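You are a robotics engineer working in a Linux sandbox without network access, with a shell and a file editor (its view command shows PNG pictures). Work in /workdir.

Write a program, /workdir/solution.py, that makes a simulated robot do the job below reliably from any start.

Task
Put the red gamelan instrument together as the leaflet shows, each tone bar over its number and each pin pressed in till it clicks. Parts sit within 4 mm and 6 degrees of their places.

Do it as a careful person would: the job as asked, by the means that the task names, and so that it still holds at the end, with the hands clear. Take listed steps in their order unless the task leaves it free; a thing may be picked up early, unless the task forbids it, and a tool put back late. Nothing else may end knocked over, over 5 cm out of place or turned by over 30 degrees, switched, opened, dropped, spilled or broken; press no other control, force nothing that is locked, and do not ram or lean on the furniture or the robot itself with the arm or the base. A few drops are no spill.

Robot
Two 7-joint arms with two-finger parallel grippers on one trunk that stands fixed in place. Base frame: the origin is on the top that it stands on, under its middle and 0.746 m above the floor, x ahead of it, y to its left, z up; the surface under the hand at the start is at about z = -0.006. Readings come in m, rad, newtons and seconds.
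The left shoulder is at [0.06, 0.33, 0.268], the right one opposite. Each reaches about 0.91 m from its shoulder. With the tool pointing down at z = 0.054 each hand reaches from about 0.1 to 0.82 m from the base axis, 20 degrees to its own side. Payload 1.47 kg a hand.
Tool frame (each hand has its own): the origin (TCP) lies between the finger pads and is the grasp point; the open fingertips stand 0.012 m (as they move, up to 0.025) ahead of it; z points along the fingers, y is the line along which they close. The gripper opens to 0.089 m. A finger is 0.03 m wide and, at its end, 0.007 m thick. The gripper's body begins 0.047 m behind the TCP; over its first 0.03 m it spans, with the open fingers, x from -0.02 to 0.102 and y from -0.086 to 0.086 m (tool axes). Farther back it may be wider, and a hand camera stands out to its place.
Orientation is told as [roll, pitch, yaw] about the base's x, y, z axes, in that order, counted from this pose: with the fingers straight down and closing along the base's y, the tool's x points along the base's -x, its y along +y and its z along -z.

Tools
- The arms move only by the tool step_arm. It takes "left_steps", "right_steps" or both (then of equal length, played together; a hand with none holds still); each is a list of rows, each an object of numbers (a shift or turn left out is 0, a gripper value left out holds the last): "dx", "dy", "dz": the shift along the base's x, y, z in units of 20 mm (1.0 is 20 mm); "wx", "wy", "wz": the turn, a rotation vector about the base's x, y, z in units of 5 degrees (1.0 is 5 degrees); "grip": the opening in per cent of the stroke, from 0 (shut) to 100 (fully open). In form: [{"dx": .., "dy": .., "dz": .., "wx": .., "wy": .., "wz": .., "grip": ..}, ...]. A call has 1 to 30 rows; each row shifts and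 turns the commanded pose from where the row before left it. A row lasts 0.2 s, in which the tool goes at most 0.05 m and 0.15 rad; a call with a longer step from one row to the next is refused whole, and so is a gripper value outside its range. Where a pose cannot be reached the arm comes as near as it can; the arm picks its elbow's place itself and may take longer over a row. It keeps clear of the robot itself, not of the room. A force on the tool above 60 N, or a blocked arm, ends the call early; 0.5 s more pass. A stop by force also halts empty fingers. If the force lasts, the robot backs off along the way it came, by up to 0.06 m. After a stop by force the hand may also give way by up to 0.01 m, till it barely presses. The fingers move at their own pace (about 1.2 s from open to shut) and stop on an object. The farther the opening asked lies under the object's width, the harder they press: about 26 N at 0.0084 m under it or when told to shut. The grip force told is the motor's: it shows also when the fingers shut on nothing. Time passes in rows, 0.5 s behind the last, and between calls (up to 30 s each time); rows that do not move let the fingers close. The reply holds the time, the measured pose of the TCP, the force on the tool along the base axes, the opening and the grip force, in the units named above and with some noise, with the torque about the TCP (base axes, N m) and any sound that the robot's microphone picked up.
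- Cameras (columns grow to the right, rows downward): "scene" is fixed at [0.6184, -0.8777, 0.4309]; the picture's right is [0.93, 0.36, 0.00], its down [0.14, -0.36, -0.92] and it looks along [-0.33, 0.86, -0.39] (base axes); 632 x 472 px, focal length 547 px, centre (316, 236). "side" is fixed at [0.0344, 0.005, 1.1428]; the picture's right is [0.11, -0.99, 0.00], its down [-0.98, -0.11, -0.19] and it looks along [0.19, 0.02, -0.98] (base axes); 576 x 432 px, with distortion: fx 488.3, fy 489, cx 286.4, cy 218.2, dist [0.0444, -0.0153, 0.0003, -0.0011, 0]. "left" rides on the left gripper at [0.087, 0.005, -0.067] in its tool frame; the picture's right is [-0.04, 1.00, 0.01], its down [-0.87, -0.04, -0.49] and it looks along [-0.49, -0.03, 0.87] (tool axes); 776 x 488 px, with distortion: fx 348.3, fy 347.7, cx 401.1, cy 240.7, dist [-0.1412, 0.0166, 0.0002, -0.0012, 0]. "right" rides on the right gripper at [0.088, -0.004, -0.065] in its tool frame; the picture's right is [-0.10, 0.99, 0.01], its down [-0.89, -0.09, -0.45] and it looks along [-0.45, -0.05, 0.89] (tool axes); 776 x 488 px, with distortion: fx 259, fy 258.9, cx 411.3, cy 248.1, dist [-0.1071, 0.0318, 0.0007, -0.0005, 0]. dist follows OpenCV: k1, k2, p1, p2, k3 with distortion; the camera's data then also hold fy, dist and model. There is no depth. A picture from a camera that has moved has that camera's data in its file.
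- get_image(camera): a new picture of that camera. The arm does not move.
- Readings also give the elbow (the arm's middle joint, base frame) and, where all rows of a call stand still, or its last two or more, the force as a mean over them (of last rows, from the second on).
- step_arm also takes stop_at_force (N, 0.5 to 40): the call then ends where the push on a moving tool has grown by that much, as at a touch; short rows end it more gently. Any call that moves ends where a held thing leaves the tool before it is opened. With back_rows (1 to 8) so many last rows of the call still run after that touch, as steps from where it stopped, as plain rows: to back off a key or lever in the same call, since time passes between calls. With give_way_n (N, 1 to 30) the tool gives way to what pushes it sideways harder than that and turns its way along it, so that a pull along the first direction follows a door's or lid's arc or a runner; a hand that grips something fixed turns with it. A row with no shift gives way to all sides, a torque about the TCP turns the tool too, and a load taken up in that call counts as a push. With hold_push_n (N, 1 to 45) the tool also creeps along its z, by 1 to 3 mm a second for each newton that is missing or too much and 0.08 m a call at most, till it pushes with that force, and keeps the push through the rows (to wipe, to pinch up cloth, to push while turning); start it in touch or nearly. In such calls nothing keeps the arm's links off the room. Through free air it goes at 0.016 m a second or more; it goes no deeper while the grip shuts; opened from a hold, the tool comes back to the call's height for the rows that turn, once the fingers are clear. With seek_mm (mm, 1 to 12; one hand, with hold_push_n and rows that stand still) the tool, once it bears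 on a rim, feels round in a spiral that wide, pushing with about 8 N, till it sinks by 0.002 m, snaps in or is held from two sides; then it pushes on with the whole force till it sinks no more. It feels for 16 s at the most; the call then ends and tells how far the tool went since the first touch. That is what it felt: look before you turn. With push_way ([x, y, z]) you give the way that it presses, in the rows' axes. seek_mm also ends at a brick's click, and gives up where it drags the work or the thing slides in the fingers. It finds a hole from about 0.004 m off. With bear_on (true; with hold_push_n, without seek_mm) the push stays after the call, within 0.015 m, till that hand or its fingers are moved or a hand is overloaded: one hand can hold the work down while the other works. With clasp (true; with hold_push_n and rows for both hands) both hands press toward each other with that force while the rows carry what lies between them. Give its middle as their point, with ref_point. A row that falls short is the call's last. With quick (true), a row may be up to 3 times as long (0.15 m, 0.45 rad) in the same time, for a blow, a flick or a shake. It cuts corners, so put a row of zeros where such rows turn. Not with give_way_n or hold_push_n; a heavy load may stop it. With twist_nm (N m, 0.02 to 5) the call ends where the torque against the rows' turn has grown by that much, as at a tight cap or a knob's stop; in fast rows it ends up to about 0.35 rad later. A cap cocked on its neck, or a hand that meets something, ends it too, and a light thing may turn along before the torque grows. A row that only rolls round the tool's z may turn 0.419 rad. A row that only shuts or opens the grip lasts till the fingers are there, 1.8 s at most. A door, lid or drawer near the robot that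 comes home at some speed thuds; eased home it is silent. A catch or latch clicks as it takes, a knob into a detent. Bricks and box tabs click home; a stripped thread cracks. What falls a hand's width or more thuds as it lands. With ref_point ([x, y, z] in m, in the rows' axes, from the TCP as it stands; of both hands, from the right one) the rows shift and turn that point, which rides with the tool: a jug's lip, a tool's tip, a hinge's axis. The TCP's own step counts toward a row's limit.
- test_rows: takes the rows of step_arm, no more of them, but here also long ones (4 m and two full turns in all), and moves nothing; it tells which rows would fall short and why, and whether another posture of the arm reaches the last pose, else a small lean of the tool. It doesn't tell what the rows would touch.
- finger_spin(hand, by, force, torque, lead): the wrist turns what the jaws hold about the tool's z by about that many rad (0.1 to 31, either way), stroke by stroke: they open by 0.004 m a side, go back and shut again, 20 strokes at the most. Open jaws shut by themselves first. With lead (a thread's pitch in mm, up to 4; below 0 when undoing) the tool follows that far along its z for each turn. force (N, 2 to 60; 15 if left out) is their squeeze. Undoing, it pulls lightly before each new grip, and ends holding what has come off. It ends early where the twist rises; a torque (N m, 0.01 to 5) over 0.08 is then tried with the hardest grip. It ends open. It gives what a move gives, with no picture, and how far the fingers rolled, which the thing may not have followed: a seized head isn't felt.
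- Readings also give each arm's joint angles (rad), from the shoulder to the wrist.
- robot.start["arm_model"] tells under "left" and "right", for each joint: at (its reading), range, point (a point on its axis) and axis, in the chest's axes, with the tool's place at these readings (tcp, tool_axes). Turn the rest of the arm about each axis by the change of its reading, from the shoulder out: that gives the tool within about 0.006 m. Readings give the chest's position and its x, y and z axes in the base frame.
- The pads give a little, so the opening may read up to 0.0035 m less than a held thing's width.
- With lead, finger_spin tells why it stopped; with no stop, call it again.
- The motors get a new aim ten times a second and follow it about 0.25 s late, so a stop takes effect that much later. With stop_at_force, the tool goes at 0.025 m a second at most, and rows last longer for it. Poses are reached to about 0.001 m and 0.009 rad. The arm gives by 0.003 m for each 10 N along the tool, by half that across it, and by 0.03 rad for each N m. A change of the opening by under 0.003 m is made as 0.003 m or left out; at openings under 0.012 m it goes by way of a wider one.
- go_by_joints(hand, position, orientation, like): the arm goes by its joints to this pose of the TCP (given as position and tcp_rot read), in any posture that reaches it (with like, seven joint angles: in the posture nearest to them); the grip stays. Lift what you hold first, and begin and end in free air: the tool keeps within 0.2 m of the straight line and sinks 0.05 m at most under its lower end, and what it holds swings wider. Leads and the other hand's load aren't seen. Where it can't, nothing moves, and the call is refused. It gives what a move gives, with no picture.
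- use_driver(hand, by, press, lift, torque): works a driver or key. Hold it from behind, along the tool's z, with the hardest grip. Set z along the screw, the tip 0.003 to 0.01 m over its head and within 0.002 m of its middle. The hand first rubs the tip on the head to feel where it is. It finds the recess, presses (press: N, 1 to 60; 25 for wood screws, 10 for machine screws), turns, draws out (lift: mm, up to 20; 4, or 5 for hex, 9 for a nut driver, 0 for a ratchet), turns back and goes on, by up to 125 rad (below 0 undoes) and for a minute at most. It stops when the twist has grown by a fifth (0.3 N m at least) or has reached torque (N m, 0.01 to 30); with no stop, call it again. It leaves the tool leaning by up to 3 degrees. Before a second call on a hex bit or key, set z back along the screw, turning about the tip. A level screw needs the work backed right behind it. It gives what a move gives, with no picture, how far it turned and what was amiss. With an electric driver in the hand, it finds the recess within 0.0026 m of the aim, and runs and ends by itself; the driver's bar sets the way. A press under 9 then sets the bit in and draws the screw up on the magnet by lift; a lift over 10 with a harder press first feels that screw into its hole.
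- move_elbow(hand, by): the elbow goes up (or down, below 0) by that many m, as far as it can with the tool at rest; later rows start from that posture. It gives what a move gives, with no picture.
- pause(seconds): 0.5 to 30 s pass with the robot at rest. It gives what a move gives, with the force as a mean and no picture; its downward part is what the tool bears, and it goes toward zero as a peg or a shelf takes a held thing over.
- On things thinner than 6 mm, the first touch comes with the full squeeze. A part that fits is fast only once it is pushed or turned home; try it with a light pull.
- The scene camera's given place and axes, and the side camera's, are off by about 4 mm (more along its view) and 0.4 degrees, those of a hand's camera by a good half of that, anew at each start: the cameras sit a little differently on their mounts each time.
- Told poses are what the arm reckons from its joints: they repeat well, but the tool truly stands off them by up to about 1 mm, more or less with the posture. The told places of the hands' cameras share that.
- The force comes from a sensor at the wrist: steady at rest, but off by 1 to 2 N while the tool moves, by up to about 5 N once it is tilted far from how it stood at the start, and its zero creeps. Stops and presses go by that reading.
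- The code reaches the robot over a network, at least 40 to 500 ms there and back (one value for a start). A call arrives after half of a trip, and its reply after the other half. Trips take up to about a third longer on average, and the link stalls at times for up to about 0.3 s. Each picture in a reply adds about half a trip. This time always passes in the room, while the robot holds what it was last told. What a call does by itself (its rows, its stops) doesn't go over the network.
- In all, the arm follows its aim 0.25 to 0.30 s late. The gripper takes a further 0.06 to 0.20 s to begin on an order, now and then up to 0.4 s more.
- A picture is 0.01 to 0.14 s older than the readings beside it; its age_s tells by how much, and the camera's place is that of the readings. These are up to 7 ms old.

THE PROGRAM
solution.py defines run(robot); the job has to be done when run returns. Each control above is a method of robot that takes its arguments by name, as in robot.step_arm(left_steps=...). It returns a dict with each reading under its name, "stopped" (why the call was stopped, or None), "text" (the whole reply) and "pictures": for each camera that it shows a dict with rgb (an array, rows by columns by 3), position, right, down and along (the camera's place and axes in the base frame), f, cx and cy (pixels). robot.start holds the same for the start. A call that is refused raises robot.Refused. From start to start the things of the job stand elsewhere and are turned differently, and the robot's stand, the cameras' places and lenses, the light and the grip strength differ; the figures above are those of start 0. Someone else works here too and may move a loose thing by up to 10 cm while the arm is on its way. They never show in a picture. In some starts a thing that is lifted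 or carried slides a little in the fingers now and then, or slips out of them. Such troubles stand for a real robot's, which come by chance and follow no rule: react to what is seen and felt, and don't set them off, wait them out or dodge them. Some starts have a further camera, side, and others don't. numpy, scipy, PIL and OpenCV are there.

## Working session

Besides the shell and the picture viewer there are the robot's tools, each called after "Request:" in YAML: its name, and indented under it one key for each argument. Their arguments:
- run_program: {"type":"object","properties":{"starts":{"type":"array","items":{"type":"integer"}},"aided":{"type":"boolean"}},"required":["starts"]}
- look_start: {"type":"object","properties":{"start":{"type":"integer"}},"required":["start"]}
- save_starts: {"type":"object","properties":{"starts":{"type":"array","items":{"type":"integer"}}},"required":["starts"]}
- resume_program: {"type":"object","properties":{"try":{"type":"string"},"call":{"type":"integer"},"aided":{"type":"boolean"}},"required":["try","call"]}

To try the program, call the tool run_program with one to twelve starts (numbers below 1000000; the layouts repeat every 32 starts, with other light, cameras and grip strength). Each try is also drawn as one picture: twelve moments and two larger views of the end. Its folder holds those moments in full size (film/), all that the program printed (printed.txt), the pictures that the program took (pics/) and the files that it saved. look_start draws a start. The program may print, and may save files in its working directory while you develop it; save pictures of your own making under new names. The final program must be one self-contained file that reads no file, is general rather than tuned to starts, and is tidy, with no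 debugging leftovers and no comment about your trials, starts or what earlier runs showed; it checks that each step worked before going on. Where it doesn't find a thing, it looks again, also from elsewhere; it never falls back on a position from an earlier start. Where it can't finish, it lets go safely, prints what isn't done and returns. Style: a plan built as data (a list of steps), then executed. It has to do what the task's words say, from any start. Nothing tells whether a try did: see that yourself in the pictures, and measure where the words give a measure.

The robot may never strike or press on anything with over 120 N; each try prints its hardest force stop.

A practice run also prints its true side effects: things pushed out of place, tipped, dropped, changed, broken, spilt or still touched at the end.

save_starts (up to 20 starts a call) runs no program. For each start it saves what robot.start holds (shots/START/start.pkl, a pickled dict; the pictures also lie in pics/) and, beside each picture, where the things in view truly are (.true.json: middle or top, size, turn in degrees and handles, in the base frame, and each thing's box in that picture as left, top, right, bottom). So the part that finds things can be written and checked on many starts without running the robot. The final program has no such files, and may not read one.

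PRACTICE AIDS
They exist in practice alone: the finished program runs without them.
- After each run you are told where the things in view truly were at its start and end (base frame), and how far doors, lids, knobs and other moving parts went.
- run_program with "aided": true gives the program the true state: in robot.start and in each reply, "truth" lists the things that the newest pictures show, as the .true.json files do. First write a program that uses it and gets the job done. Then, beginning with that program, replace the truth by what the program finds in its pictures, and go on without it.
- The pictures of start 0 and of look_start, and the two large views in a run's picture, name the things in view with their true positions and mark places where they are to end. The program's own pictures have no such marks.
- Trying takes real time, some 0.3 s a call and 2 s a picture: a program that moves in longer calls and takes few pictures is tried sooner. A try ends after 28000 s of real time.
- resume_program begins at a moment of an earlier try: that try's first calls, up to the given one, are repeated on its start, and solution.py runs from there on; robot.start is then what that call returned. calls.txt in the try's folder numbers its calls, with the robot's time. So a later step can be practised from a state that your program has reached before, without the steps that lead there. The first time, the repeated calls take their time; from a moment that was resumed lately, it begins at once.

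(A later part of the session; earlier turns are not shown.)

```bash
cd /workdir && cat src/40_kinds.py
```

```text
# --------------------------------------------------------------------------
# The kinds of parts: how they look, lie and are held. Each has its length along y.
# --------------------------------------------------------------------------

UPRIGHT, HALF_TURN, TURN_OVER = turn(EX, np.pi / 2), pose(turn(EZ, np.pi)), pose(turn(EY, np.pi))
LEVEL, UNTURNED = np.array([1, 1, 0, 0, 0, 1]), np.array([1, 1, 1, 0, 0, 0])
FIT, PASS, SHIFT = range(3)
HANDLED = 1.0
GRASP = np.dtype([("use", int), ("tool", float, (4, 4)), ("width", float), ("cost", float)])
BLACK = Paint((-0.5, -1.2, -1.1), (0, -0.33, -0.12), (1.25, 0.17, 0.3))
DARK = Paint(BLACK.tint, (0, -0.2, -0.12), (1.25, 0.25, 0.33))
SHEEN = Paint(BLACK.tint, BLACK.low, (1.7, 0.17, 0.3))
STEEL = Paint((4.2, -2.3, -0.7), (1.25, -0.28, -0.1), (FAR, 0.12, 0.32), middling=True)
GLINT = Paint((2.0, -1.7, 2.2), STEEL.low, STEEL.high)
GOLD = Paint((1.2, 1.8, -1.0), (1.25, -0.15, 0.2), (FAR, 0.48, FAR))
KNOB = Paint((-2.5, 0, 1.6), (0, -0.33, -0.12), (1.65, 0.42, 0.5))
HOLE = Paint((-1.0, -1.0, 0.5))
JADE = Paint((-1.8, 6.0, -4.2), (0, -FAR, 0.22), (FAR, -0.3, FAR))
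CURL = Paint((3.0, 0, 0), (1.25, -0.45, 0.25), (FAR, 0.15, FAR))
WOOD = Paint((2.0, 0, -1.2), (1.15, -0.05, 0.33), (FAR, 0.4, FAR))
BROWN = Paint((3.0, -4.8, 1.4), (1.05, 0.27, 0.2), (1.65, 0.75, FAR), middling=True)


def spun_points(profile, step):
    """Points on the body that the half profile (radius, y) sweeps about y."""
    rim = np.unique(outline(profile, step, closed=False).reshape(-1, 3), axis=0)
    return carry(pose(turn(EY, around(8))), rim).reshape(-1, 3)


def drawn_points(segments, half, layers):
    """Points on the body that is the outline drawn out along z."""
    rim = segments[:, 0]
    face = np.concatenate([rim, rim.mean(0) + 0.66 * (rim - rim.mean(0)), rim.mean(0) + 0.33 * (rim - rim.mean(0))])
    return np.concatenate([face + z * EZ for z in np.linspace(-half, half, layers)])


def both_sides(profile, step, paint, depth, bulge):
    """The two pieces of a round shape that a half profile gives; seen aslant, its ends bulge."""
    right = outline(profile, step, closed=False)
    return [(side, paint, depth, bulge * np.sqrt(np.max(side[..., 0] ** 2) - side[..., 0] ** 2), True)
            for side in (right, right[::-1, ::-1] * [-1, 1, 1])]


def spots(view, paint, size, heights, wanted):
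    """The picture's clearest spots of that paint and size, each at the first of the heights at which it would be in sight."""
    sigma = max(0.35 * size * view.focal[0] / (view.eye[2] - heights[0]), 1.0)
    value = view.log @ paint.tint.astype(np.float32)
    response = cv2.GaussianBlur(value, (0, 0), 0.6 * sigma) - cv2.GaussianBlur(value, (0, 0), 1.6 * sigma)
    response = cv2.GaussianBlur(np.clip(response, 0, 0.8) * paint.suits(view.log), (0, 0), 0.6 * sigma)
    peaks = (response == ndimage.maximum_filter(response, int(2 * sigma + 4))) & (response > 0.06)
    points = view.at_height(np.argwhere(peaks)[:, None, ::-1], heights)
    points = points[np.arange(len(points)), view.sees(points).argmax(1)]
    keep = wanted(points) & view.sees(points)
    return top_few(points[keep], response[peaks][keep], 40)


class Part:
    """A part as it was last seen or handled; of a vague one, only the place is known."""

    def __init__(self, kind, frame, score=HANDLED, views=(), vague=False):
        self.kind, self.frame, self.score, self.views, self.vague = kind, frame, score, views, vague

    @property
    def points(self):
        return carry(self.frame, self.kind.points)

    @property
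    def corners(self):
        return carry(self.frame, box(*zip(self.kind.points.min(0), self.kind.points.max(0))))

    @property
    def centre(self):
        return carry(self.frame, self.kind.shape.centre)

    def overlap(self, others):
        """How much of the part lies over the others in its views; a phantom is pieced together from them."""
        return np.mean([KDTree(unit(cloud(others) - view.eye)).query(unit(self.points - view.eye))[0]
                        < 0.002 / norm(self.centre - view.eye) for view in self.views])


def cloud(parts):
    return np.concatenate([np.full((1, 3), FAR)] + [part.points for part in parts])


def clearest(parts):
    return max(parts, key=lambda part: part.score)


class Kind:
    """What all kinds share: a clue leads to poses, which are tried against several views.

    A clue is (paint, size, poses about the spot); heights are those that a spot may have. A match
    that scores enough is worth a closer look; one that scores sure is believed.
    A grasp is of use to FIT the part, to PASS it to the other hand, or just to SHIFT it.
    """
    view_count, view_spread, heart, spins, shift_cost, freedom = 4, 0.1, np.zeros(3), pose()[None], 8, np.ones(6)

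    def __init__(self, scale):
        self.scale, self.family = scale, [self]

    def pinches(self, use, y, depth, x=(0,), roll=(0,), yaw=(0,), tilt=(0,), slide=(0,), toll=0):
        """Grasps that come from +z and close along x, but for these mm and degrees; first values are best."""
        lists = y, depth, x, roll, yaw, tilt, slide
        y, depth, x, roll, yaw, tilt, slide = values = np.array(combos(*lists), float)
        cost = toll + np.array([0.03, 0.25, 0.03, 0, 0.003, 0.005, 0.06]) @ np.abs(values - values[:, :1])
        rot = turn(EY, roll * DEGREE) @ turn(EZ, yaw * DEGREE) @ turn(EX, tilt * DEGREE) @ axes(-EZ, EY)
        tips = pose(rot, np.c_[x, y, 0 * x] * MM * self.scale) @ pose(at=np.c_[slide, 0 * x, depth] * MM * self.scale)
        tips = np.concatenate([tips, tips @ HALF_TURN])
        local = carry(inv(tips), self.points)
        between_pads = (np.abs(local[..., 0]) < FINGER_HALF + 0.0015) & (local[..., 2] < 0.002)
        low, high = local[..., 1].min(1, where=between_pads, initial=FAR), local[..., 1].max(1, where=between_pads, initial=-FAR)
        grasps = np.zeros(len(tips), GRASP)
        grasps["use"], grasps["cost"], grasps["width"] = use, np.tile(cost, 2), np.clip(high - low, 0, STROKE)
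        grasps["tool"] = tips @ pose(at=np.c_[0 * low, (low + high) / 2, -tip_reach(grasps["width"])])
        return grasps[(high > low) & (high - low < STROKE - 0.01)]

    def guesses(self, views, table_z, wanted):
        """For each spot, the poses that suit its own picture best, at each height that it may have."""
        heights = table_z + self.scale * np.array(self.heights)
        for view, (paint, size, rests) in itertools.product(views, self.clues):
            for spot in spots(view, paint, size, heights, wanted):
                frames = shifted(rests, spot)
                scores = self.rough.match([view], frames, self.slack)
                if scores.max() > 0.6 * self.enough:
                    ways = np.c_[sorted(heights - spot[2], key=abs)] * (view.eye - spot) / (view.eye - spot)[2]
                    yield shifted(top_few(frames, scores, 4)[:, None], ways).reshape(-1, 4, 4)

    def find(self, views, table_z, wanted, tries, others=(), again=()):
        """The parts in the wanted region, besides those others; some may have been found again already."""
        leads, found, kept = [], [*others, *again], list(others)
        for frames in self.guesses(views, table_z, wanted):
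            near = best_views(views, carry(frames[0], self.shape.middles), self.view_count)
            above = carry(frames, self.shape.middles)[..., 2].min(1) > table_z - 0.005
            scores = self.rough.match(near, frames, self.slack) * above
            leads.append((scores.max(), top_few(frames, scores, 3), near))
        for _, frames, near in sorted(leads, key=lambda lead: -lead[0]):
            rivals = [part.score for part in found if near and self.same(frames[0], part.frame, near)]
            if near and len(found) < tries + len(others) + len(again) and len(rivals) < 2 and max(rivals, default=0) < 0.65:
                found.append(self.polish(near, frames))
        found = [part.kind.settle(part, table_z) for part in found[len(others):] if part.score > self.enough]
        for part in sorted(found, key=lambda part: -part.score):
            rests = -0.005 < part.points[:, 2].min() - table_z < 0.09
            if rests and part.overlap(kept) < 0.42 and not any(self.same(part.frame, other.frame, part.views) for other in kept):
                kept.append(part)
        return kept[len(others):]

    def settle(self, part, table_z):
        """The part laid level and, if it is about that low, on the table, provided that its pictures agree."""
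        upward = np.abs(part.frame[2, :3]) == np.abs(part.frame[2, :3]).max()
        up = part.frame[:3, :3] @ (upward * np.sign(part.frame[2, :3]))
        frame = pose(turn(unit(np.cross(up, EZ)), np.arccos(min(up[2], 1))), part.centre) @ shifted(part.frame, -part.centre)
        gap = carry(frame, self.points)[:, 2].min() - table_z
        lies = abs(gap) < 0.007
        spread = np.r_[np.where(upward & lies, 1e-5, 0.003), np.where(upward, 0.1, 1e-5)]
        frame, _ = self.shape.fit(part.views, shifted(frame, -gap * lies * EZ), spread)
        score = self.shape.match(part.views, frame, 0.002)
        agrees = score > part.score - (0.1 if lies or up[2] > 0.99 else 0.02)
        return Part(self, frame, max(score, part.score), part.views) if agrees else part

    def seen_near(self, views, frame):
        """Where the views show a part that should have this pose, slid on the level; None if they don't."""
        frames, _ = self.shape.climb(views, np.array([frame] * 3), np.geomspace(0.008, 0.002, 8), LEVEL)
        upward = np.abs(frame[2, :3]) > 0.7
        spread = np.r_[np.where(upward, 0.0003, 0.001), np.where(upward, 0.02, 0.003)]
        fits = [self.shape.fit(views, start, spread, (6, 4, 3, 2)) for start in (frame, *frames)]
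        seen, share = max(fits, key=lambda fit: fit[1] + 0.15 * (fit is fits[0]))
        return seen if share > 0.4 else None

    def sits(self, views, seat):
        seen = self.seen_near(views, seat)
        return seen is not None and norm(carry(seen - seat, self.points)).max() < 0.0045

    def shows(self, view, frame):
        """Whether this one close view shows the part in about that pose."""
        fitted, share = self.shape.fit([view], frame, [0.0003] * 3 + [0.003] * 3, (6, 4, 3))
        return share > 0.35 or self.shape.match([view], np.array([fitted, frame]), 0.003).max() > 0.3

    def polish(self, views, frames):
        frames, scores = self.shape.climb(views, frames, np.geomspace(1.2 * self.slack, 0.002, 7), self.freedom)
        frame, _ = self.shape.fit(views, frames[scores.argmax()], 1e-6 + self.freedom * np.repeat([0.003, 0.1], 3), (3, 2, 2))
        if self.shape.is_round:
            frame = pose(axes(frame[:3, 1], EZ + 1e-6)[:, [1, 2, 0]], frame[:3, 3])
        return Part(self, frame, self.shape.match(views, frame, 0.002), views)

    def same(self, a, b, views):
        """Whether the two poses cover each other in so many views that they are one thing."""
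        a, b = carry(a, self.heart), carry(b, self.heart)
        return np.mean([norm(np.cross(a - b, unit(a - view.eye))) < self.apart for view in views]) > 0.4


class Bar(Kind):
    """The frame lies in the middle; the number faces +z and reads with +y as its top. A handover turns a bar over."""
    heights = (0.025, 0.004, 0.045, 0.063, 0.077)
    slack, enough, sure, apart = 0.004, 0.35, 0.55, 0.025
    NUMBERS = [[(-5, 7), (1, 11), (1, -10), (-5, -10), (7, -10)],
               [(-6, 7), (-2, 10.5), (3, 10), (6, 6), (4, 1), (-4, -6), (-6, -10), (7, -10)],
               [(-6, 7), (-1, 10.5), (5, 8), (5, 3), (-1, 0.5), (6, -3), (6, -7), (0, -10), (-6, -7)],
               [(8, -5), (-8, -5), (3, 11), (3.5, -11)],
               [(6, 10.5), (-4, 10.5), (-5, 1), (1, 3), (6, 0), (6, -6), (0, -10), (-6, -7)],
               [(5, 8), (0, 10.5), (-5, 6), (-6, -3), (-2, -10), (4, -9), (6, -4), (3, 2), (-5, 0)],
               [(-7, 10.5), (6, 10.5), (0, -1), (-2, -11)]]

    def __init__(self, scale, index, family):
        self.name, self.scale, self.family = f"tone bar {index + 1}", scale, family
        self.hole_y, half = scale * BAR_HOLE_Y[index], BAR_HOLE_Y[index] + 0.026
        side, end = (outline(line, 0.013, closed=False) for line in ([(0.019, -half), (0.019, half)], [(-0.019, -half), (0.019, -half)]))
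        pieces = [(side, GOLD, 0.008, 0.004, False), (end, GOLD, 0.008, 0.004, False),
                  (circle(0.004, 6) - BAR_HOLE_Y[index] * EY, HOLE, 0.004, 0.004, False)]
        pieces += [(segments * [-1, -1, 1], *rest) for segments, *rest in pieces]
        self.shape, self.rough = Shape(pieces, scale), Shape(pieces[:4], scale)
        self.points = scale * drawn_points(rectangle(0.019, half, 0.004), 0.004, 2)
        self.clues = [(HOLE, 0.008, pose(turn(EZ, around(72))) @ pose(at=self.hole_y * EY))]
        self.number = scale * (outline(np.array(self.NUMBERS[index]) * MM, MM, closed=False).mean(1) + 0.004 * EZ)
        self.grasps = np.concatenate(
            [self.pinches(use, y=(0, -11, 11, -22, 22, -33, 33, -44, 44), depth=(4.5, 3)) for use in (FIT, SHIFT)]
            + [self.pinches(use, y=side * np.array([10, 0, 20, -10]), depth=(depth, depth - 1.5), tilt=[side * tilt], toll=4)
               for use in (FIT, SHIFT) for side in (1, -1) for tilt, depth in ((15, 0.5), (28, -3), (40, -6.5))]
            + [self.pinches(SHIFT, y=(-42, 42), depth=[6], roll=(-15, 15, -25, 25), tilt=(0, -15, 15, -30, 30), toll=6)])
        under = np.concatenate([self.grasps[self.grasps["use"] == SHIFT], self.pinches(PASS, y=(-44, 44, -36, 36), depth=(4.5, 3))])
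        under["tool"] = TURN_OVER @ under["tool"]
        self.grasps = np.concatenate([self.grasps, under])

    def polish(self, views, frames):
        """Tells the bars apart by their length, counted from the hole that gave the clue."""
        frame = top_few(*self.rough.climb(views, frames, [self.slack] * 3), 1)[0]
        guesses = [(bar, frame @ pose(at=(bar.hole_y - self.hole_y) * EY)) for bar in self.family]
        guesses.sort(key=lambda guess: -guess[0].shape.match(views, guess[1], self.slack))
        part = clearest([Kind.polish(bar, views, frame[None]) for bar, frame in guesses[:3]])
        frame = max((part.frame, part.frame @ TURN_OVER), key=lambda f: sum(f[:3, 2] @ (view.eye - part.centre) for view in views))
        frame = max((frame, frame @ HALF_TURN), key=lambda f: part.kind.ink(views, f))
        part.frame = frame @ TURN_OVER if part.kind.blank(views, frame) else frame
        return part

    def blank(self, views, frame):
        """Whether the views show plain brass where the number would be."""
        strokes = carry(frame, self.number)
        face = carry(frame, self.scale * box(np.linspace(-0.012, 0.012, 9), np.linspace(-0.016, 0.016, 11), [0.004]))
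        contrasts = [norm(view.colour(strokes).mean(0) - np.median(view.colour(face), 0)) for view in views if view.sees(face).all()]
        return max(contrasts, default=FAR) < 0.12 * len(contrasts)

    def ink(self, views, frame):
        """How much ink lies along the strokes of the number."""
        strokes = carry(frame, self.number)
        return -sum(view.colour(strokes)[:, :2].mean() for view in views if view.sees(frame[:3, 3]))


class Knob(Kind):
    """The head of a pin that stands in a hole, in wood or brass; nothing else of the pin shows then."""
    heights, freedom = (0.042, 0.036, 0.049, 0.078, 0.086, 0.094), UNTURNED
    slack, enough, apart = 0.003, 0.6, 0.009

    def __init__(self, scale):
        super().__init__(scale)
        self.shape = self.rough = Shape([(arc - 0.002 * EZ, KNOB, 0.003, 0.0065, True) for arc in np.split(circle(0.007, 16), 8)], scale)
        self.points, self.clues = self.shape.middles, [(Paint(KNOB.tint), 0.015, pose()[None])]


class Spike(Kind):
    """A pin that stands on its head. Its shaft is dark then, but its tip shines, and so may the head."""
    heights, freedom = (0.05,), LEVEL * UNTURNED
    slack, enough, apart = 0.0025, 0.4, 0.009

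    def __init__(self, scale):
        super().__init__(scale)
        head = [(arc + 0.002 * EZ, SHEEN, 0.003, 0.0065, True) for arc in np.split(circle(0.007, 16), 4)]
        tip = [(arc + 0.042 * EZ, GLINT, MM, 0, False) for arc in np.split(circle(0.0017, 8), 4)]
        self.shape = self.rough = Shape(head + tip, scale)
        self.points, self.clues = self.shape.middles, [(GLINT, 0.005, pose(at=-0.042 * scale * EZ)[None])]


class Head(Kind):
    """The head of a loose pin whose shaft is hidden or in the dark."""
    heights, freedom = (0.0075, 0.018, 0.03, 0.042, 0.055, 0.075), UNTURNED
    slack, enough, apart = 0.0035, 0.45, 0.009

    def __init__(self, scale):
        super().__init__(scale)
        self.shape = self.rough = Blob(0.0085, DARK, scale)
        self.points, self.clues = self.shape.middles, [(DARK, 0.015, pose()[None])]

    def polish(self, views, frames):
        frames, scores = self.shape.climb(views, frames, [self.slack] * 5, self.freedom)
        return Part(self, frames[scores.argmax()], scores.max() * (len(views) > 2), views)

    def settle(self, part, table_z):
        return part


class Pin(Kind):
    """The frame lies in the middle of the head; the shaft points along -y."""
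    name = "pin"
    heights = (0.0075, 0.018, 0.03, 0.042, 0.063, 0.075, 0.095)
    slack, enough, sure, apart = 0.003, 0.35, 0.58, 0.009
    spins, shift_cost = pose(turn(EY, around(24))), 5.5
    HEAD = np.array([(2.5, -8), (6, -8), (7.5, -8), (7.5, 4), (6.6, 5.2), (4.5, 8), (0, 8)]) * MM
    SHAFT = np.array([(0.6, -42), (2.5, -37), (2.5, -25), (2.5, -8)]) * MM

    def __init__(self, scale):
        super().__init__(scale)
        dark = 0.9 * self.HEAD
        pieces = [*both_sides(dark[:4], 0.004, BLACK, 0.005, 1.06), *both_sides(dark[3:], 0.006, BLACK, 0.005, 0.95),
                  *both_sides(self.SHAFT[:3], 0.006, STEEL, 0.0025, 0), *both_sides(self.SHAFT[2:], 0.005, STEEL, 0.0025, 0),
                  (outline([(-MM, -0.04), (MM, -0.04)], 1, closed=False), STEEL, 0.003, 0, True)]
        self.shape = self.rough = Shape(pieces, scale, True, 0.3, STEEL, lambda head, up: 0.6 * head ** 3 * (up > 0.97))
        self.knob, self.spike, self.head = Knob(scale), Spike(scale), Head(scale)
        self.points = scale * spun_points(np.concatenate([self.SHAFT, self.HEAD[1:]]), 0.003)
        lying = pose(turn(EZ, around(48)))
        leaning = [pose(turn(EZ, around(count)) @ turn(EX, slope * DEGREE)) for count, slope in ((24, -40), (16, 35), (12, 65), (1, 90), (1, -90))]
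        self.clues = [(BLACK, 0.015, np.concatenate([lying, *leaning])),
                      (GLINT, 0.005, np.concatenate([lying @ pose(at=y * EY) for y in np.arange(0.012, 0.04, 0.005)]))]
        slides, rolls = (0, -5, 5, -10, 10, -13, 13, -17, 17), (0, -14, 14, -26, 26, -38, 38)
        endwise = self.pinches(SHIFT, y=[-17], depth=(6, 4.5, 3), roll=rolls, yaw=(90, 82, 98, 75, 105), slide=slides, toll=3)
        ends = carry(inv(endwise["tool"]), scale * box([0], (self.SHAFT[0, 1], 0), [0]))
        self.grasps = np.concatenate([
            *(self.pinches(FIT, y=[0], depth=[5.5 - abs(tilt) / 30], roll=range(0, 180, 15), tilt=[tilt - 90],
                           slide=[0.3 * tilt], toll=abs(tilt) / 60) for tilt in (0, 15, -15, 30, -30)),
            self.pinches(PASS, y=(-28, -33, -39, -44), depth=(6.5, 4.5, 3), roll=(0, -10, 10, -20, 20, -30, 30), tilt=(0, -12, 12, 25)),
            *(self.pinches(use, y=(-35, -40), depth=np.array([6, 4.5]) / np.cos(tilt * DEGREE), yaw=yaws, tilt=[tilt], slide=[15.5], toll=2)
              for tilt in (35, 44) for use, yaws in ((PASS, [0]), (SHIFT, (20, -20, 40, -40)))),
            self.pinches(PASS, y=[-36], depth=(12, 6), roll=range(0, 360, 30), tilt=(45, 65, 90), toll=1),
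            self.pinches(SHIFT, y=[-2], depth=(6, 4, 2.5), roll=rolls[:3], tilt=(0, -15, 15, -30, 30, -42, 42, -60), slide=slides),
            self.pinches(SHIFT, y=[-8], depth=(6, 4, 2.5), roll=rolls[:5], yaw=(20, -20, 45, -45), slide=slides, toll=0.3),
            endwise[(np.abs(ends[..., 0]) < FINGER_HALF + np.array([-0.0015, 0.001])).all(1)]])
        self.grasps = self.grasps[(self.grasps["use"] != PASS) | (self.grasps["width"] < 0.008)]

    def find(self, views, table_z, wanted, tries, others=(), again=()):
        standing = [Part(self, knob.frame @ pose(UPRIGHT), knob.score, knob.views) for knob in self.knob.find(views, table_z, wanted, tries, others)]
        pins = standing + super().find(views, table_z, wanted, tries, [*others, *standing], again)
        sure = [*others, *(pin for pin in pins if pin.score > self.sure)]
        upended = [Part(self, spike.frame @ pose(UPRIGHT.T), spike.score, spike.views) for spike in self.spike.find(views, table_z, wanted, tries, sure)]
        for guess in upended + [self.grown_from(head, table_z) for head in self.head.find(views, table_z, wanted, tries, sure)]:
            rivals = [pin for pin in pins if self.same(pin.frame, guess.frame, guess.views)]
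            if guess.overlap(sure) < 0.3:
                pins = [pin for pin in pins if pin not in rivals] + [clearest([guess, *rivals])]
        return pins

    def grown_from(self, head, table_z):
        """The likeliest pin with this head and with its tip as low as it can be; a clear head counts in its favour."""
        slope = np.arcsin(np.clip((head.centre[2] - table_z - 0.002) / (-self.SHAFT[0, 1] * self.scale), 0, 1))
        yaws, slopes = combos(around(72), slope - np.array([0, 0.07, 0.14]))
        frames = head.frame @ pose(turn(EZ, yaws) @ turn(EX, slopes))
        frames = top_few(frames, self.shape.match(head.views, frames, self.slack), 8)
        frames, scores = self.shape.climb(head.views, frames, [0.002] * 4, UNTURNED)
        return Part(self, frames[scores.argmax()], (scores.max() + head.score) / 2 + 0.03, head.views, vague=True)

    def shows(self, view, frame):
        erect = self.knob if frame[2, 1] > 0 else self.spike
        return super().shows(view, frame) or (abs(frame[2, 1]) > 0.99 and erect.shows(view, pose(at=frame[:3, 3])))

    def sits(self, views, seat):
        """A pin need not be pressed home yet."""
        knob = self.knob.polish(views, pose(at=seat[:3, 3] + box([0], [0], (0, 0.007, 0.014))))
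        miss = knob.frame[:3, 3] - seat[:3, 3]
        return knob.score > 0.25 and norm(miss[:2]) < 0.005 and abs(miss[2]) < PIN_ENGAGED * self.scale


class Scroll(Kind):
    """The frame lies in the middle of the shoulder; the tenon points along -y, the head leans to -x."""
    name = "scroll"
    heights, view_count, heart = (0.035, 0.021, 0.05, 0.065, 0.09), 6, np.array([-0.01, 0.034, 0])
    slack, enough, sure, apart, view_spread = 0.006, 0.23, 0.42, 0.03, 0.16
    BODY = np.array([(14, 0), (14, 19), (5.5, 34), (4, 40), (3, 56), (-1, 63), (-10, 70.5), (-16, 71.5),
                     (-26, 69.5), (-31, 67), (-37, 56), (-39, 47), (-34, 28), (-21, 13), (-16.5, 0)]) * MM
    TENON = np.array([(-8.8, -1), (-8.8, -18), (-6.8, -22), (6.8, -22), (8.8, -18), (8.8, -1)]) * MM
    EYE = np.array([-18.7, 50.6, 0]) * MM

    def __init__(self, scale):
        super().__init__(scale)
        angle = np.linspace(1, 11.35 ** 1.6, 18) ** (1 / 1.6)
        curl = (2.55 + angle[:, None] * 5 / np.pi) * heading(angle)[:, :2] + self.EYE[:2] / MM
        line = outline(np.concatenate([curl, [(-1.2, 5)]]) * MM, 0.009, closed=False)
        edge = 0.0009 * unit(np.cross(line[:, 1] - line[:, 0], EZ))[:, None]
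        pieces = [(outline(self.BODY, 0.009, closed=False), JADE, 0.008, 0.02, True),
                  (outline(self.TENON, 0.006), WOOD, 0.006, 0.0137, True),
                  (np.concatenate([line + edge, (line - edge)[:, ::-1]]), CURL, 0.0009, 0.02, False)]
        self.shape, self.rough = (Shape(some, scale, False, 1, WOOD, lambda body, up: 0.9 * body * (up > 0.7)) for some in (pieces, pieces[:2]))
        self.points = scale * np.concatenate([drawn_points(outline(self.BODY, 0.004), 0.02, 9),
                                              drawn_points(outline(self.TENON, 0.004), 0.0137, 6)])
        flips = turn(EX, np.array([0, np.pi]))
        tips = np.concatenate([flips, UPRIGHT @ turn(EZ, np.array([0, 62, -45, -105]) * DEGREE)])
        rests, whirls = (pose((turn(EZ, around(24))[:, None] @ turns).reshape(-1, 3, 3)) for turns in (tips, flips))
        self.clues = [(JADE, 0.05, rests @ pose(at=-self.heart))]
        self.tumbles = pose(at=self.heart) @ pose(Rotation.random(1200, 0).as_matrix()) @ pose(at=-self.heart)
        self.whirls = pose(at=scale * self.EYE) @ whirls @ pose(at=-scale * self.EYE)
        self.grasps = np.concatenate([
            self.pinches(FIT, x=[-12], y=[55], depth=(12, 7), roll=[90], tilt=(-90, -72, -108, -55, -125)),
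            self.pinches(PASS, y=(-20, -24), depth=(12, 7, 2), roll=(0, 90, 180, 270), tilt=(0, 15, 30)),
            self.pinches(PASS, y=[-27], depth=(4, 0), roll=(0, 90, 180, 270), tilt=[-20], toll=9),
            self.pinches(SHIFT, x=[-15], y=(48, 56), depth=(8, 0), roll=(0, 180, 20, 160, 200, 340),
                         yaw=(0, -30, 30, -60, 60), tilt=(0, -20, 20, -38, 38)),
            self.pinches(SHIFT, x=[-12], y=(38, 50), depth=(4, -4), roll=[90], tilt=range(-180, 180, 20))])
        self.grasps = self.grasps[(self.grasps["use"] != PASS) | (self.grasps["width"] < 0.028 * scale)]

    def shows(self, view, frame):
        """Seen edge on, a scroll has little outline to go by; then its colour tells."""
        points = carry(frame, self.points[self.points[:, 1] > 0.005] * 0.85 + 0.15 * self.heart)
        return super().shows(view, frame) or np.mean(JADE.suits(view.colour(points)) + ~view.sees(points) > 0.5) > 0.6

    def polish(self, views, frames):
        """A scroll may lean any way, and looks much alike when whirled about its round head: all such turns are tried."""
        hits = [super().polish(views, frames)]
        frames, scores = self.rough.climb(views, frames, [self.slack] * 4)
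        frame = frames[scores.argmax()]
        for turns in (self.tumbles, self.whirls, self.tumbles, self.whirls):
            if scores.max() > 0.3 and clearest(hits).score < 0.7:
                frames = top_few(frame @ turns, self.rough.match(views, frame @ turns, 1.3 * self.slack), 24)
                frames, _ = self.rough.climb(views, frames, np.geomspace(1.3, 0.6, 5) * self.slack)
                frames = top_few(*self.shape.climb(views, frames, [0.6 * self.slack]), 4)
                hits += [Kind.polish(self, views, frame[None]) for frame in frames]
                frame = clearest(hits).frame
        return clearest(hits)


class Mallet(Kind):
    """The frame lies in the middle; the head is at +y."""
    name = "mallet"
    heights = (0.022, 0.017, 0.028, 0.036, 0.06, 0.085)
    slack, enough, sure, apart, spins = 0.005, 0.35, 0.5, 0.05, pose(turn(EY, around(36)))
    HANDLE = np.array([(0, -90), (6.5, -89), (6.5, 65)]) * MM
    HEAD = np.array([(6.5, 65), (12, 65), (17.5, 73), (17.5, 82), (12, 90), (0, 90)]) * MM

    def __init__(self, scale):
        super().__init__(scale)
        pieces = both_sides(self.HANDLE, 0.014, BROWN, 0.005, 1) + both_sides(self.HEAD, 0.007, WOOD, 0.008, 0.75)
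        self.shape = self.rough = Shape(pieces, scale, True)
        self.points = scale * spun_points(np.concatenate([self.HANDLE, self.HEAD[1:]]), 0.004)
        self.clues = [(WOOD, 0.028, pose(turn(EZ, around(90))) @ pose(at=-0.0775 * scale * EY))]
        self.grasps = np.concatenate([self.pinches(FIT, y=(14, 8, 2), depth=(7, 5), roll=(0, -10, 10, -20, 20)),
                                      self.pinches(SHIFT, y=(30, 44, 0, -25), depth=(6, 4), roll=(0, -20, 20, -35, 35),
                                                   tilt=(0, -20, 20, -35, 35))])

    def sits(self, views, seat):
        """The cradles leave the mallet free lengthwise, so that is measured closely."""
        part = self.polish(views, seat[None])
        miss = carry(part.frame - seat, box([0], (-0.04, 0.04), [0]))
        return part.score > self.enough and norm(miss).max() < 0.005 and abs(miss[0] @ seat[:3, 1]) < 0.0023
```

```bash
cd /workdir && cat src/00_geometry.py src/10_arm.py src/20_view.py
```

```text
"""Puts the red gamelan instrument together: seven tone bars, their pins, two scrolls and the mallet.

The leaflet's steps are built as a list (build_plan) and then executed one by one (Job.execute).
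Parts are found by fitting their shapes to the pictures. Each step is checked, by sight or by the pin's
click, before the next one begins, and is tried again if it did not work.
"""

import itertools
from collections import Counter, namedtuple
from contextlib import suppress

import cv2
import numpy as np
from scipy import ndimage
from scipy.spatial import ConvexHull, KDTree
from scipy.spatial.transform import Rotation

MM, DEGREE, FAR = 0.001, np.pi / 180, 9.0
HANDS = ("left", "right")
OTHER = {"left": "right", "right": "left"}
EX, EY, EZ = np.eye(3)


class Setback(Exception):
    """A step did not work out; it may be tried again. This uses up so many of its attempts."""
    attempts = 1


class Missing(Setback):
    """A part was not found anywhere on the table."""
    attempts = 4


class Slip(Setback):
    """A part has left the hand that held it."""


class NoWay(Setback):
    """An arm cannot get to where it was to go."""


# --------------------------------------------------------------------------
# Geometry. Poses are 4 x 4 matrices; all helpers take stacks of them, too.
# --------------------------------------------------------------------------

def norm(v):
    return np.linalg.norm(v, axis=-1)


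def unit(v):
    v = np.asarray(v, float)
    return v / np.maximum(norm(v), 1e-12)[..., None]


def pose(rot=np.eye(3), at=(0, 0, 0)):
    rot, at = np.asarray(rot), np.asarray(at)
    out = np.zeros(np.broadcast_shapes(rot.shape[:-2], at.shape[:-1]) + (4, 4))
    out[..., :3, :3], out[..., :3, 3], out[..., 3, 3] = rot, at, 1
    return out


def inv(frames):
    return np.linalg.inv(frames)


def carry(frames, points):
    """Points given in the frames, told in the frames' parent."""
    return np.asarray(points) @ np.swapaxes(frames[..., :3, :3], -1, -2) + (
        frames[..., None, :3, 3] if np.ndim(points) > 1 else frames[..., :3, 3])


def shifted(frames, by):
    return pose(at=by) @ frames


def turn(axis, angle):
    """Rotation matrices about unit axes."""
    k = np.cross(np.eye(3), np.asarray(axis, float)[..., None, :])
    angle = np.asarray(angle, float)[..., None, None]
    return np.eye(3) + np.sin(angle) * k + (1 - np.cos(angle)) * k @ k


def axes(z, x):
    """Rotation matrices with the given z axis and an x axis as near as can be to x."""
    z = unit(z)
    y = unit(np.cross(z, x))
    return np.stack(np.broadcast_arrays(np.cross(y, z), y, z), -1)


def nudge(twist):
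    """The pose that shifts by twist[:3] and turns by the rotation vector twist[3:6]."""
    return pose(turn(unit(twist[..., 3:6]), norm(twist[..., 3:6])), twist[..., :3])


def twist_between(start, goal):
    """The shift and the rotation vector, in the room's axes, that take one pose to another."""
    return np.r_[goal[:3, 3] - start[:3, 3], Rotation.from_matrix(goal[:3, :3] @ start[:3, :3].T).as_rotvec()]


def heading(angle):
    return np.stack([np.cos(angle), np.sin(angle), np.zeros_like(angle)], -1)


def angle_between(a, b):
    trace = np.sum(a[..., :3, :3] * b[..., :3, :3], axis=(-1, -2))
    return np.arccos(np.clip((trace - 1) / 2, -1, 1))


def combos(*values):
    """All combinations of the values, as one array for each argument."""
    return [g.ravel() for g in np.meshgrid(*values, indexing="ij")]


def around(count):
    return np.arange(count) * 2 * np.pi / count


def box(xs, ys, zs):
    return np.stack(combos(xs, ys, zs), 1).astype(float)


class Solid:
    """A convex body, given by points."""

    def __init__(self, points):
        hull = ConvexHull(points)
        self.corners = np.asarray(points)[hull.vertices]
        planes = np.unique(hull.equations.round(6), axis=0)
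        self.normals, self.offsets = planes[:, :3], planes[:, 3]

    def distance(self, points):
        """A lower bound of the distance; below 0 inside."""
        return (points @ self.normals.T + self.offsets).max(-1)

    def hit(self, eye, rays):
        """How far each ray goes before it meets the body."""
        slope = rays @ self.normals.T
        cross = -(self.normals @ eye + self.offsets) / np.where(np.abs(slope) < 1e-9, 1e-9, slope)
        enter, leave = np.where(slope < 0, cross, 0).max(-1), np.where(slope >= 0, cross, FAR).min(-1)
        return np.where(np.maximum(enter, 0) < leave, enter, FAR)


# --------------------------------------------------------------------------
# The robot's body
# --------------------------------------------------------------------------

TOOL_DOWN = np.diag([-1.0, 1.0, -1.0])
STROKE = 0.089
FINGER_HALF = 0.0155
STRAIGHT_WRIST = 0.3
MAST = np.array([[0.01, 0, z, 0.052] for z in (0.015, 0.05)] + [[x, 0, 0.1, 0.032] for x in (-0.07, -0.025, 0.02, 0.055)]
                + [[0.002 - 0.28 * h, 0, 0.13 + h, 0.028] for h in np.arange(0, 0.9, 0.04)])


def tip_reach(opening):
    """How far the fingertips stand ahead of the TCP; the fingers swing on 55 mm links."""
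    return np.sqrt(0.055 ** 2 - (opening / 2 - 0.009) ** 2) - 0.0299


def hand_boxes(opening, margin):
    """Convex pieces of the fingers and the palm, in the tool frame."""
    half, tip, wide = opening / 2, tip_reach(opening), (-FINGER_HALF - margin, FINGER_HALF + margin)
    root = box(wide, (half - margin, half + 0.013 + 2 * margin), [tip - 0.04])
    finger = np.concatenate([root, box(wide, (half - margin, half + 0.008 + margin), [tip + margin])])
    link = np.concatenate([root, box(wide, (0, 0.06 + 0.6 * half + margin), (-0.042 - 0.3 * half, -0.075))])
    return [finger, link, finger * [1, -1, 1], link * [1, -1, 1], box((-0.027, 0.038), (-0.056, 0.056), (-0.044, -0.15))]


def hand_points(openings):
    """Points on the fingers, the palm and the camera for each opening, in the tool frame."""
    half, tip = openings[:, None] / 2, tip_reach(openings)[:, None]
    out, back = np.array([(0, 0), (3, 0), (6, 0), (6, 7), (12, 13), (12, 21), (12, 30), (13, 39)]).T * MM
    share = np.linspace(0.2, 1, 5)
    y = np.c_[half + out, (1 - share) * (half + 0.013) + share * (0.058 + 0.68 * half)]
    z = np.c_[tip - back, (1 - share) * (tip - 0.039) + share * (-0.041 - 0.45 * half)]
    sides = [np.stack([np.full_like(y, x), side * y, z], -1) for x in np.linspace(-1, 1, 5) * FINGER_HALF for side in (1, -1)]
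    palm = np.concatenate([box((-0.025, 0.005, 0.035), np.linspace(-0.053, 0.053, 5), [-0.046]),
                           box((0.075, 0.114), (-0.022, 0.022), [-0.066]), box([-0.058], (-0.018, 0.018), [-0.084])])
    return np.concatenate(sides + [np.broadcast_to(palm, (len(y),) + palm.shape)], 1)


def finger_clearance(points, openings):
    """How far the fingers and their links keep from points in the tool frame, and how far short they would land on them."""
    out, back = np.abs(points[..., 1]) - openings[:, None] / 2, tip_reach(openings)[:, None] - points[..., 2]
    thickness = np.interp(back, (0.007, 0.013), (0.006, 0.012)) + np.maximum(back - 0.039, 0) * (1.55 - 9 * openings[:, None])
    beyond = np.stack([np.abs(points[..., 0]) - FINGER_HALF, np.maximum(-out, out - thickness), np.maximum(-back, back - 0.07)], -1)
    short = np.minimum(back - out * (out > 0.006), 0.014).max(-1, where=beyond.max(-1) < -MM, initial=0)
    return (norm(np.maximum(beyond, 0)) + np.minimum(beyond.max(-1), 0)).min(-1, initial=FAR), short


def hand_balls(opening):
    """Balls (x, y, z, radius) that cover the hand, in the tool frame; the first six are the fingers'."""
    half = opening / 2
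    pairs = [(0, half + 0.005, tip_reach(opening) - 0.012, 0.019), (0, half + 0.018, -0.022, 0.023),
             (0, 0.042 + 0.66 * half, -0.052, 0.02), (0.005, 0.025, -0.075, 0.037), (0, 0.015, -0.125, 0.042)]
    single = [(0, 0, -0.18, 0.05), (-0.042, 0, -0.103, 0.027), (0.094, 0, -0.083, 0.025), (0.06, 0, -0.11, 0.018)]
    return np.array([(x, side * y, z, r) for x, y, z, r in pairs for side in (1, -1)] + single)


def place_balls(frames, balls):
    centres = carry(frames, balls[:, :3])
    return np.concatenate([centres, np.broadcast_to(balls[:, 3:], centres.shape[:-1] + (1,))], -1)


def ball_gap(a, b):
    """The least gap between two sets of balls."""
    a, b = a[..., :, None, :], b[..., None, :, :]
    return (norm(a[..., :3] - b[..., :3]) - a[..., 3] - b[..., 3]).min((-1, -2))


class Arm:
    """Kinematics and bulk of one arm. Postures come in stacks of shape (n, 7)."""

    def __init__(self, name, start):
        model, chest = start["arm_model"][name], np.array(start["chest position"])
        self.at, self.range = np.array(model["at"]), np.array(model["range"])
        self.points, self.axes = np.array(model["point"]) + chest, unit(model["axis"])
        tool_axes = np.array(model["tool_axes"])
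        self.tool = pose(axes(tool_axes[2], tool_axes[0]), np.array(model["tcp"]) + chest)
        self.sense = np.sign(self.axes[0, 2])
        self.shoulder = self.points[0]
        self.column = np.array([[*self.shoulder[:2], z, 0.056] for z in np.arange(0, 0.29, 0.04)])
        plate, flange = box((-0.077, 0.077), (-0.067, 0.067), (-0.03, 0.001)), circle(0.064, 16) + [0.014 * EZ, 0 * EZ]
        self.foot = [Solid(corners.reshape(-1, 3) + [*self.shoulder[:2], 0]) for corners in (plate, flange)]

    def chain(self, q):
        """The tool's pose, and each joint's point and axis."""
        link, points, joint_axes = np.tile(np.eye(4), (len(q), 1, 1)), [], []
        for point, axis, angle in zip(self.points, self.axes, (q - self.at).T):
            points.append(carry(link, point))
            joint_axes.append(link[:, :3, :3] @ axis)
            rot = turn(axis, angle)
            link = link @ pose(rot, point - rot @ point)
        return link @ self.tool, np.stack(points, 1), np.stack(joint_axes, 1)

    def solve(self, goals, seed=None):
        """Elbow-up postures for the tool poses, and which of them are good."""
        if seed is None:
            wrist = carry(goals, -0.25 * EZ) - self.shoulder
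            q = np.tile([0, -0.1, 0, 2.0, 0, 1.1, 0], (len(goals), 1)).astype(float)
            q[:, 0] = self.sense * np.arctan2(wrist[:, 1], wrist[:, 0])
        else:
            q = np.array(np.broadcast_to(seed, (len(goals), 7)))
        moving, todo = [0, 1, 3, 4, 5], np.arange(len(q))
        for _ in range(30):
            tool, points, joint_axes = self.chain(q[todo])
            tcp, z = tool[:, None, :3, 3], tool[:, None, :3, 2]
            error = np.concatenate([goals[todo, :3, 3] - tcp[:, 0], 0.3 * (goals[todo, :3, 2] - z[:, 0])], 1)
            jac = np.concatenate([np.cross(joint_axes, tcp - points), 0.3 * np.cross(joint_axes, z)], 2)[:, moving]
            step = np.linalg.solve(jac @ jac.transpose(0, 2, 1) + 1e-4 * np.eye(5), jac @ error[..., None])[..., 0]
            q[np.ix_(todo, moving)] += step / np.maximum(1, np.abs(step).max(1, keepdims=True) / 0.35)
            q[:, :6] = np.clip(q[:, :6], self.range[:6, 0] + 0.03, self.range[:6, 1] - 0.03)
            todo = todo[norm(error) > 2e-4]
            if not len(todo):
                break
        tool, _, joint_axes = self.chain(q)
        have, want = tool[:, :3, 0], goals[:, :3, 0]
        q[:, 6] += np.arctan2(np.sum(np.cross(have, want) * joint_axes[:, 6], 1), np.sum(have * want, 1))
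        if seed is None:
            q[:, 6] = (q[:, 6] + np.pi) % (2 * np.pi) - np.pi
        good = (np.abs(q[:, 6]) < self.range[6, 1] - 0.12) & (q[:, 3] > 0.55)
        good &= (np.abs(q[:, 5]) > STRAIGHT_WRIST) | (np.abs(q[:, 4]) < 0.2)
        good[todo] = False
        return q, good

    def outreach(self, q):
        """How far the wrist stands out from the first joint's axis; near that axis, a pose leaves the posture open."""
        return np.sum((self.chain(q)[1][:, 4] - self.shoulder) * heading(self.sense * q[:, 0]), 1)

    def link_balls(self, q):
        """Balls that cover the links; the first five are the upper arm's. The two arms are mirror images."""
        _, p, a = self.chain(q)
        a = self.sense * a
        upper, fore = p[:, 2] - p[:, 1], a[:, 4]
        balls = [(p[:, 1] + 0.06 * a[:, 1], 0.06), (p[:, 1] + 0.2 * upper + 0.065 * a[:, 1], 0.055),
                 (p[:, 1] + 0.4 * upper + 0.03 * a[:, 1], 0.075), (p[:, 1] + 0.62 * upper, 0.055),
                 (p[:, 1] + 0.82 * upper - 0.015 * a[:, 3], 0.055), (p[:, 3], 0.06), (p[:, 3] - 0.06 * a[:, 3], 0.055),
                 (p[:, 4] - 0.26 * fore - 0.04 * a[:, 3], 0.065), (p[:, 4] - 0.18 * fore, 0.05),
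                 (p[:, 4] - 0.1 * fore - 0.02 * a[:, 5], 0.06), (p[:, 4], 0.055), (p[:, 4] - 0.045 * a[:, 5], 0.05),
                 (p[:, 6] - 0.09 * a[:, 6], 0.055)]
        return np.stack([np.c_[centre, np.full(len(q), radius)] for centre, radius in balls], 1)


# --------------------------------------------------------------------------
# Pictures, and fitting shapes to them
# --------------------------------------------------------------------------

RED, GREEN, BLUE = np.eye(3)
HAZE = 12


def pick(image, pixels):
    """The image's values at the pixels, interpolated."""
    flat = pixels.reshape(-1, 2).astype(np.float32)
    padded = np.resize(flat, (len(flat) // 512 + 1, 512, 2))
    values = cv2.remap(image, padded, None, cv2.INTER_LINEAR, borderMode=cv2.BORDER_REPLICATE)
    return values.reshape((-1,) + image.shape[2:])[:len(flat)].reshape(pixels.shape[:-1] + image.shape[2:])


class View:
    """A picture with its camera, and how far it sees before a known solid or ball is in the way."""

    def __init__(self, camera, picture, solids, balls):
        self.camera = camera
        self.log = np.log(cv2.GaussianBlur(picture["rgb"].astype(np.float32), (0, 0), 0.6) + HAZE)
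        self.size = np.array(self.log.shape[1::-1])
        self.frame = pose(axes(picture["along"], picture["right"]), picture["position"])
        self.focal = np.array([picture["f"], picture.get("fy", picture["f"])])
        self.centre = np.array([picture["cx"], picture["cy"]])
        self.lens = picture.get("dist", np.zeros(5))
        r2 = np.arange(0, 6, 0.02)
        self.rim = r2[np.cumprod(1 + 3 * self.lens[0] * r2 + 5 * self.lens[1] * r2 ** 2 > 0.25) > 0][-1]
        self.fan = self.rays(np.stack(np.meshgrid(*(np.arange(1.5, n + 4, 4) for n in self.size)), -1))
        along = self.fan @ (balls[:, :3] - self.eye).T
        chord = along ** 2 - norm(balls[:, :3] - self.eye) ** 2 + balls[:, 3] ** 2
        self.depth = np.where((chord > 0) & (along > 0), along - np.sqrt(np.abs(chord)), FAR).min(-1)
        self.block(solids)

    def correct(self, fix, gains):
        self.frame, self.fan = self.frame @ fix, self.fan @ (self.frame @ fix @ inv(self.frame))[:3, :3].T
        self.log = np.log((np.exp(self.log) - HAZE) * np.float32(gains) + HAZE)

    def block(self, solids):
        for solid in solids:
            self.depth = np.minimum(self.depth, solid.hit(self.eye, self.fan))

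    @property
    def eye(self):
        return self.frame[:3, 3]

    def bend(self, xy):
        k1, k2, p1, p2, k3 = self.lens
        x, y = xy[..., 0], xy[..., 1]
        r2 = x * x + y * y
        gain = 1 + r2 * (k1 + r2 * (k2 + r2 * k3)) + 2 * (p1 * y + p2 * x)
        return np.stack([x * gain + p2 * r2, y * gain + p1 * r2], -1)

    def project(self, points):
        local = (points - self.eye) @ self.frame[:3, :3]
        xy = local[..., :2] / np.maximum(local[..., 2:], 1e-4)
        inside = (xy * xy).sum(-1, keepdims=True) < self.rim
        return np.where(inside, self.bend(xy * inside) * self.focal + self.centre, -1e3)

    def rays(self, pixels):
        xy = want = (np.asarray(pixels) - self.centre) / self.focal
        for _ in range(20):
            xy = np.clip(xy + want - self.bend(xy), -2.5, 2.5)
        return unit(xy @ self.frame[:3, :2].T + self.frame[:3, 2])

    def at_height(self, pixels, z):
        rays = self.rays(pixels)
        return self.eye + rays * ((z - self.eye[2]) / np.minimum(rays[..., 2], -1e-3))[..., None]

    def sees(self, points, pixels=None):
        pixels = self.project(points) if pixels is None else pixels
        within = np.clip(pixels, 4, self.size - 5)
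        cells = within.astype(int) // 4
        return (within == pixels).all(-1) & (norm(points - self.eye) < self.depth[cells[..., 1], cells[..., 0]] + 0.008)

    def colour(self, points):
        return pick(self.log, self.project(points))


def outline(corners, step, closed=True):
    """Short segments (n, 2, 3) along a polygon in the plane z = 0; its inside lies to their left."""
    corners = np.c_[np.asarray(corners, float), np.zeros(len(corners))]
    segments = []
    for a, b in zip(corners, np.roll(corners, -1, 0)[:len(corners) - (not closed)]):
        points = np.linspace(a, b, max(round(norm(b - a) / step), 1) + 1)
        segments.append(np.stack([points[:-1], points[1:]], 1))
    return np.concatenate(segments)


def rectangle(half_x, half_y, step):
    return outline([(-half_x, -half_y), (half_x, -half_y), (half_x, half_y), (-half_x, half_y)], step)


def circle(radius, count):
    return outline(radius / np.cos(np.pi / count) * heading(around(count))[:, :2], 1.0)


def find_edges(view, segments, tints, reach):
    """For each segment: the nearest clear edge within reach (pixels), its normal and a weight.

    A segment's tint is the mix of colours that is higher inside.
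    """
    ends = view.project(segments)
    normal = unit(ends[:, 1] - ends[:, 0])[:, ::-1] * [-1, 1]
    steps = np.arange(-reach - 1.5, reach + 1.6, 0.5)
    profile = np.sqrt(np.exp(pick(view.log, ends.mean(1)[:, None] + steps[:, None] * normal[:, None])) + 8)
    change = profile[:, :-4] - profile[:, 4:]
    agrees = (unit(change / profile[:, 2:-2]) * unit(tints)[:, None]).sum(-1)
    strength = norm(change) * np.clip(0.15 + agrees, 0, 0.7)
    before, at, after = strength[:, :-2], strength[:, 1:-1], strength[:, 2:]
    peaks = at * (at >= before) * (at > after)
    best = np.arange(len(at)), np.argmax(peaks * np.exp(-0.7 * (steps[3:-3] / reach) ** 2), 1)
    offset = steps[3:-3][best[1]] + 0.25 * (after - before)[best] / np.maximum((2 * at - before - after)[best], 1e-6)
    weight = np.clip(peaks[best] - 0.2, 0, 1) * view.sees(segments.mean(1))
    return ends.mean(1) + (offset * (weight > 0))[:, None] * normal, normal, weight


def fit_edges(views, model, tints, spread, reaches):
    """Fits model(params, view), which gives segments, to the pictures' edges.

    The params start at zero and are expected within spread. Returns them, and the share of the
    segments in sight that lie on an edge.
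    """
    spread = np.asarray(spread, float)
    params = np.zeros(len(spread))
    for reach in reaches:
        misses, slopes, weights = [], [], []
        for view in views:
            edges, normal, weight = find_edges(view, model(params, view), tints, reach)
            guesses = [params, *(params + np.diag(1e-3 * spread))]
            pixels = view.project(np.array([model(guess, view).mean(1) for guess in guesses]))
            miss = ((edges - pixels) * normal).sum(-1)
            misses.append(miss[0])
            slopes.append((miss[0] - miss[1:]).T * 1e3)
            weights.append(weight * (np.abs(miss[0] - miss[1:]).max(0) < 0.5))
        miss, slope, weight = (np.concatenate(v) for v in (misses, slopes, weights))
        step = np.zeros(len(spread))
        for width in np.geomspace(reach, 0.2 * reach + 0.1, 6):
            weighted = slope.T * weight / (1 + ((miss - slope @ step) / width) ** 2) ** 2
            step = np.linalg.solve(weighted @ slope + np.eye(len(step)), weighted @ miss - params / spread)
        params = params + step * spread
    in_sight = sum(view.sees(model(params, view).mean(1)).sum() for view in views)
    return params, np.sum((weight > 0.1) & (np.abs(miss - slope @ step) < 1)) / max(in_sight, 8)
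```

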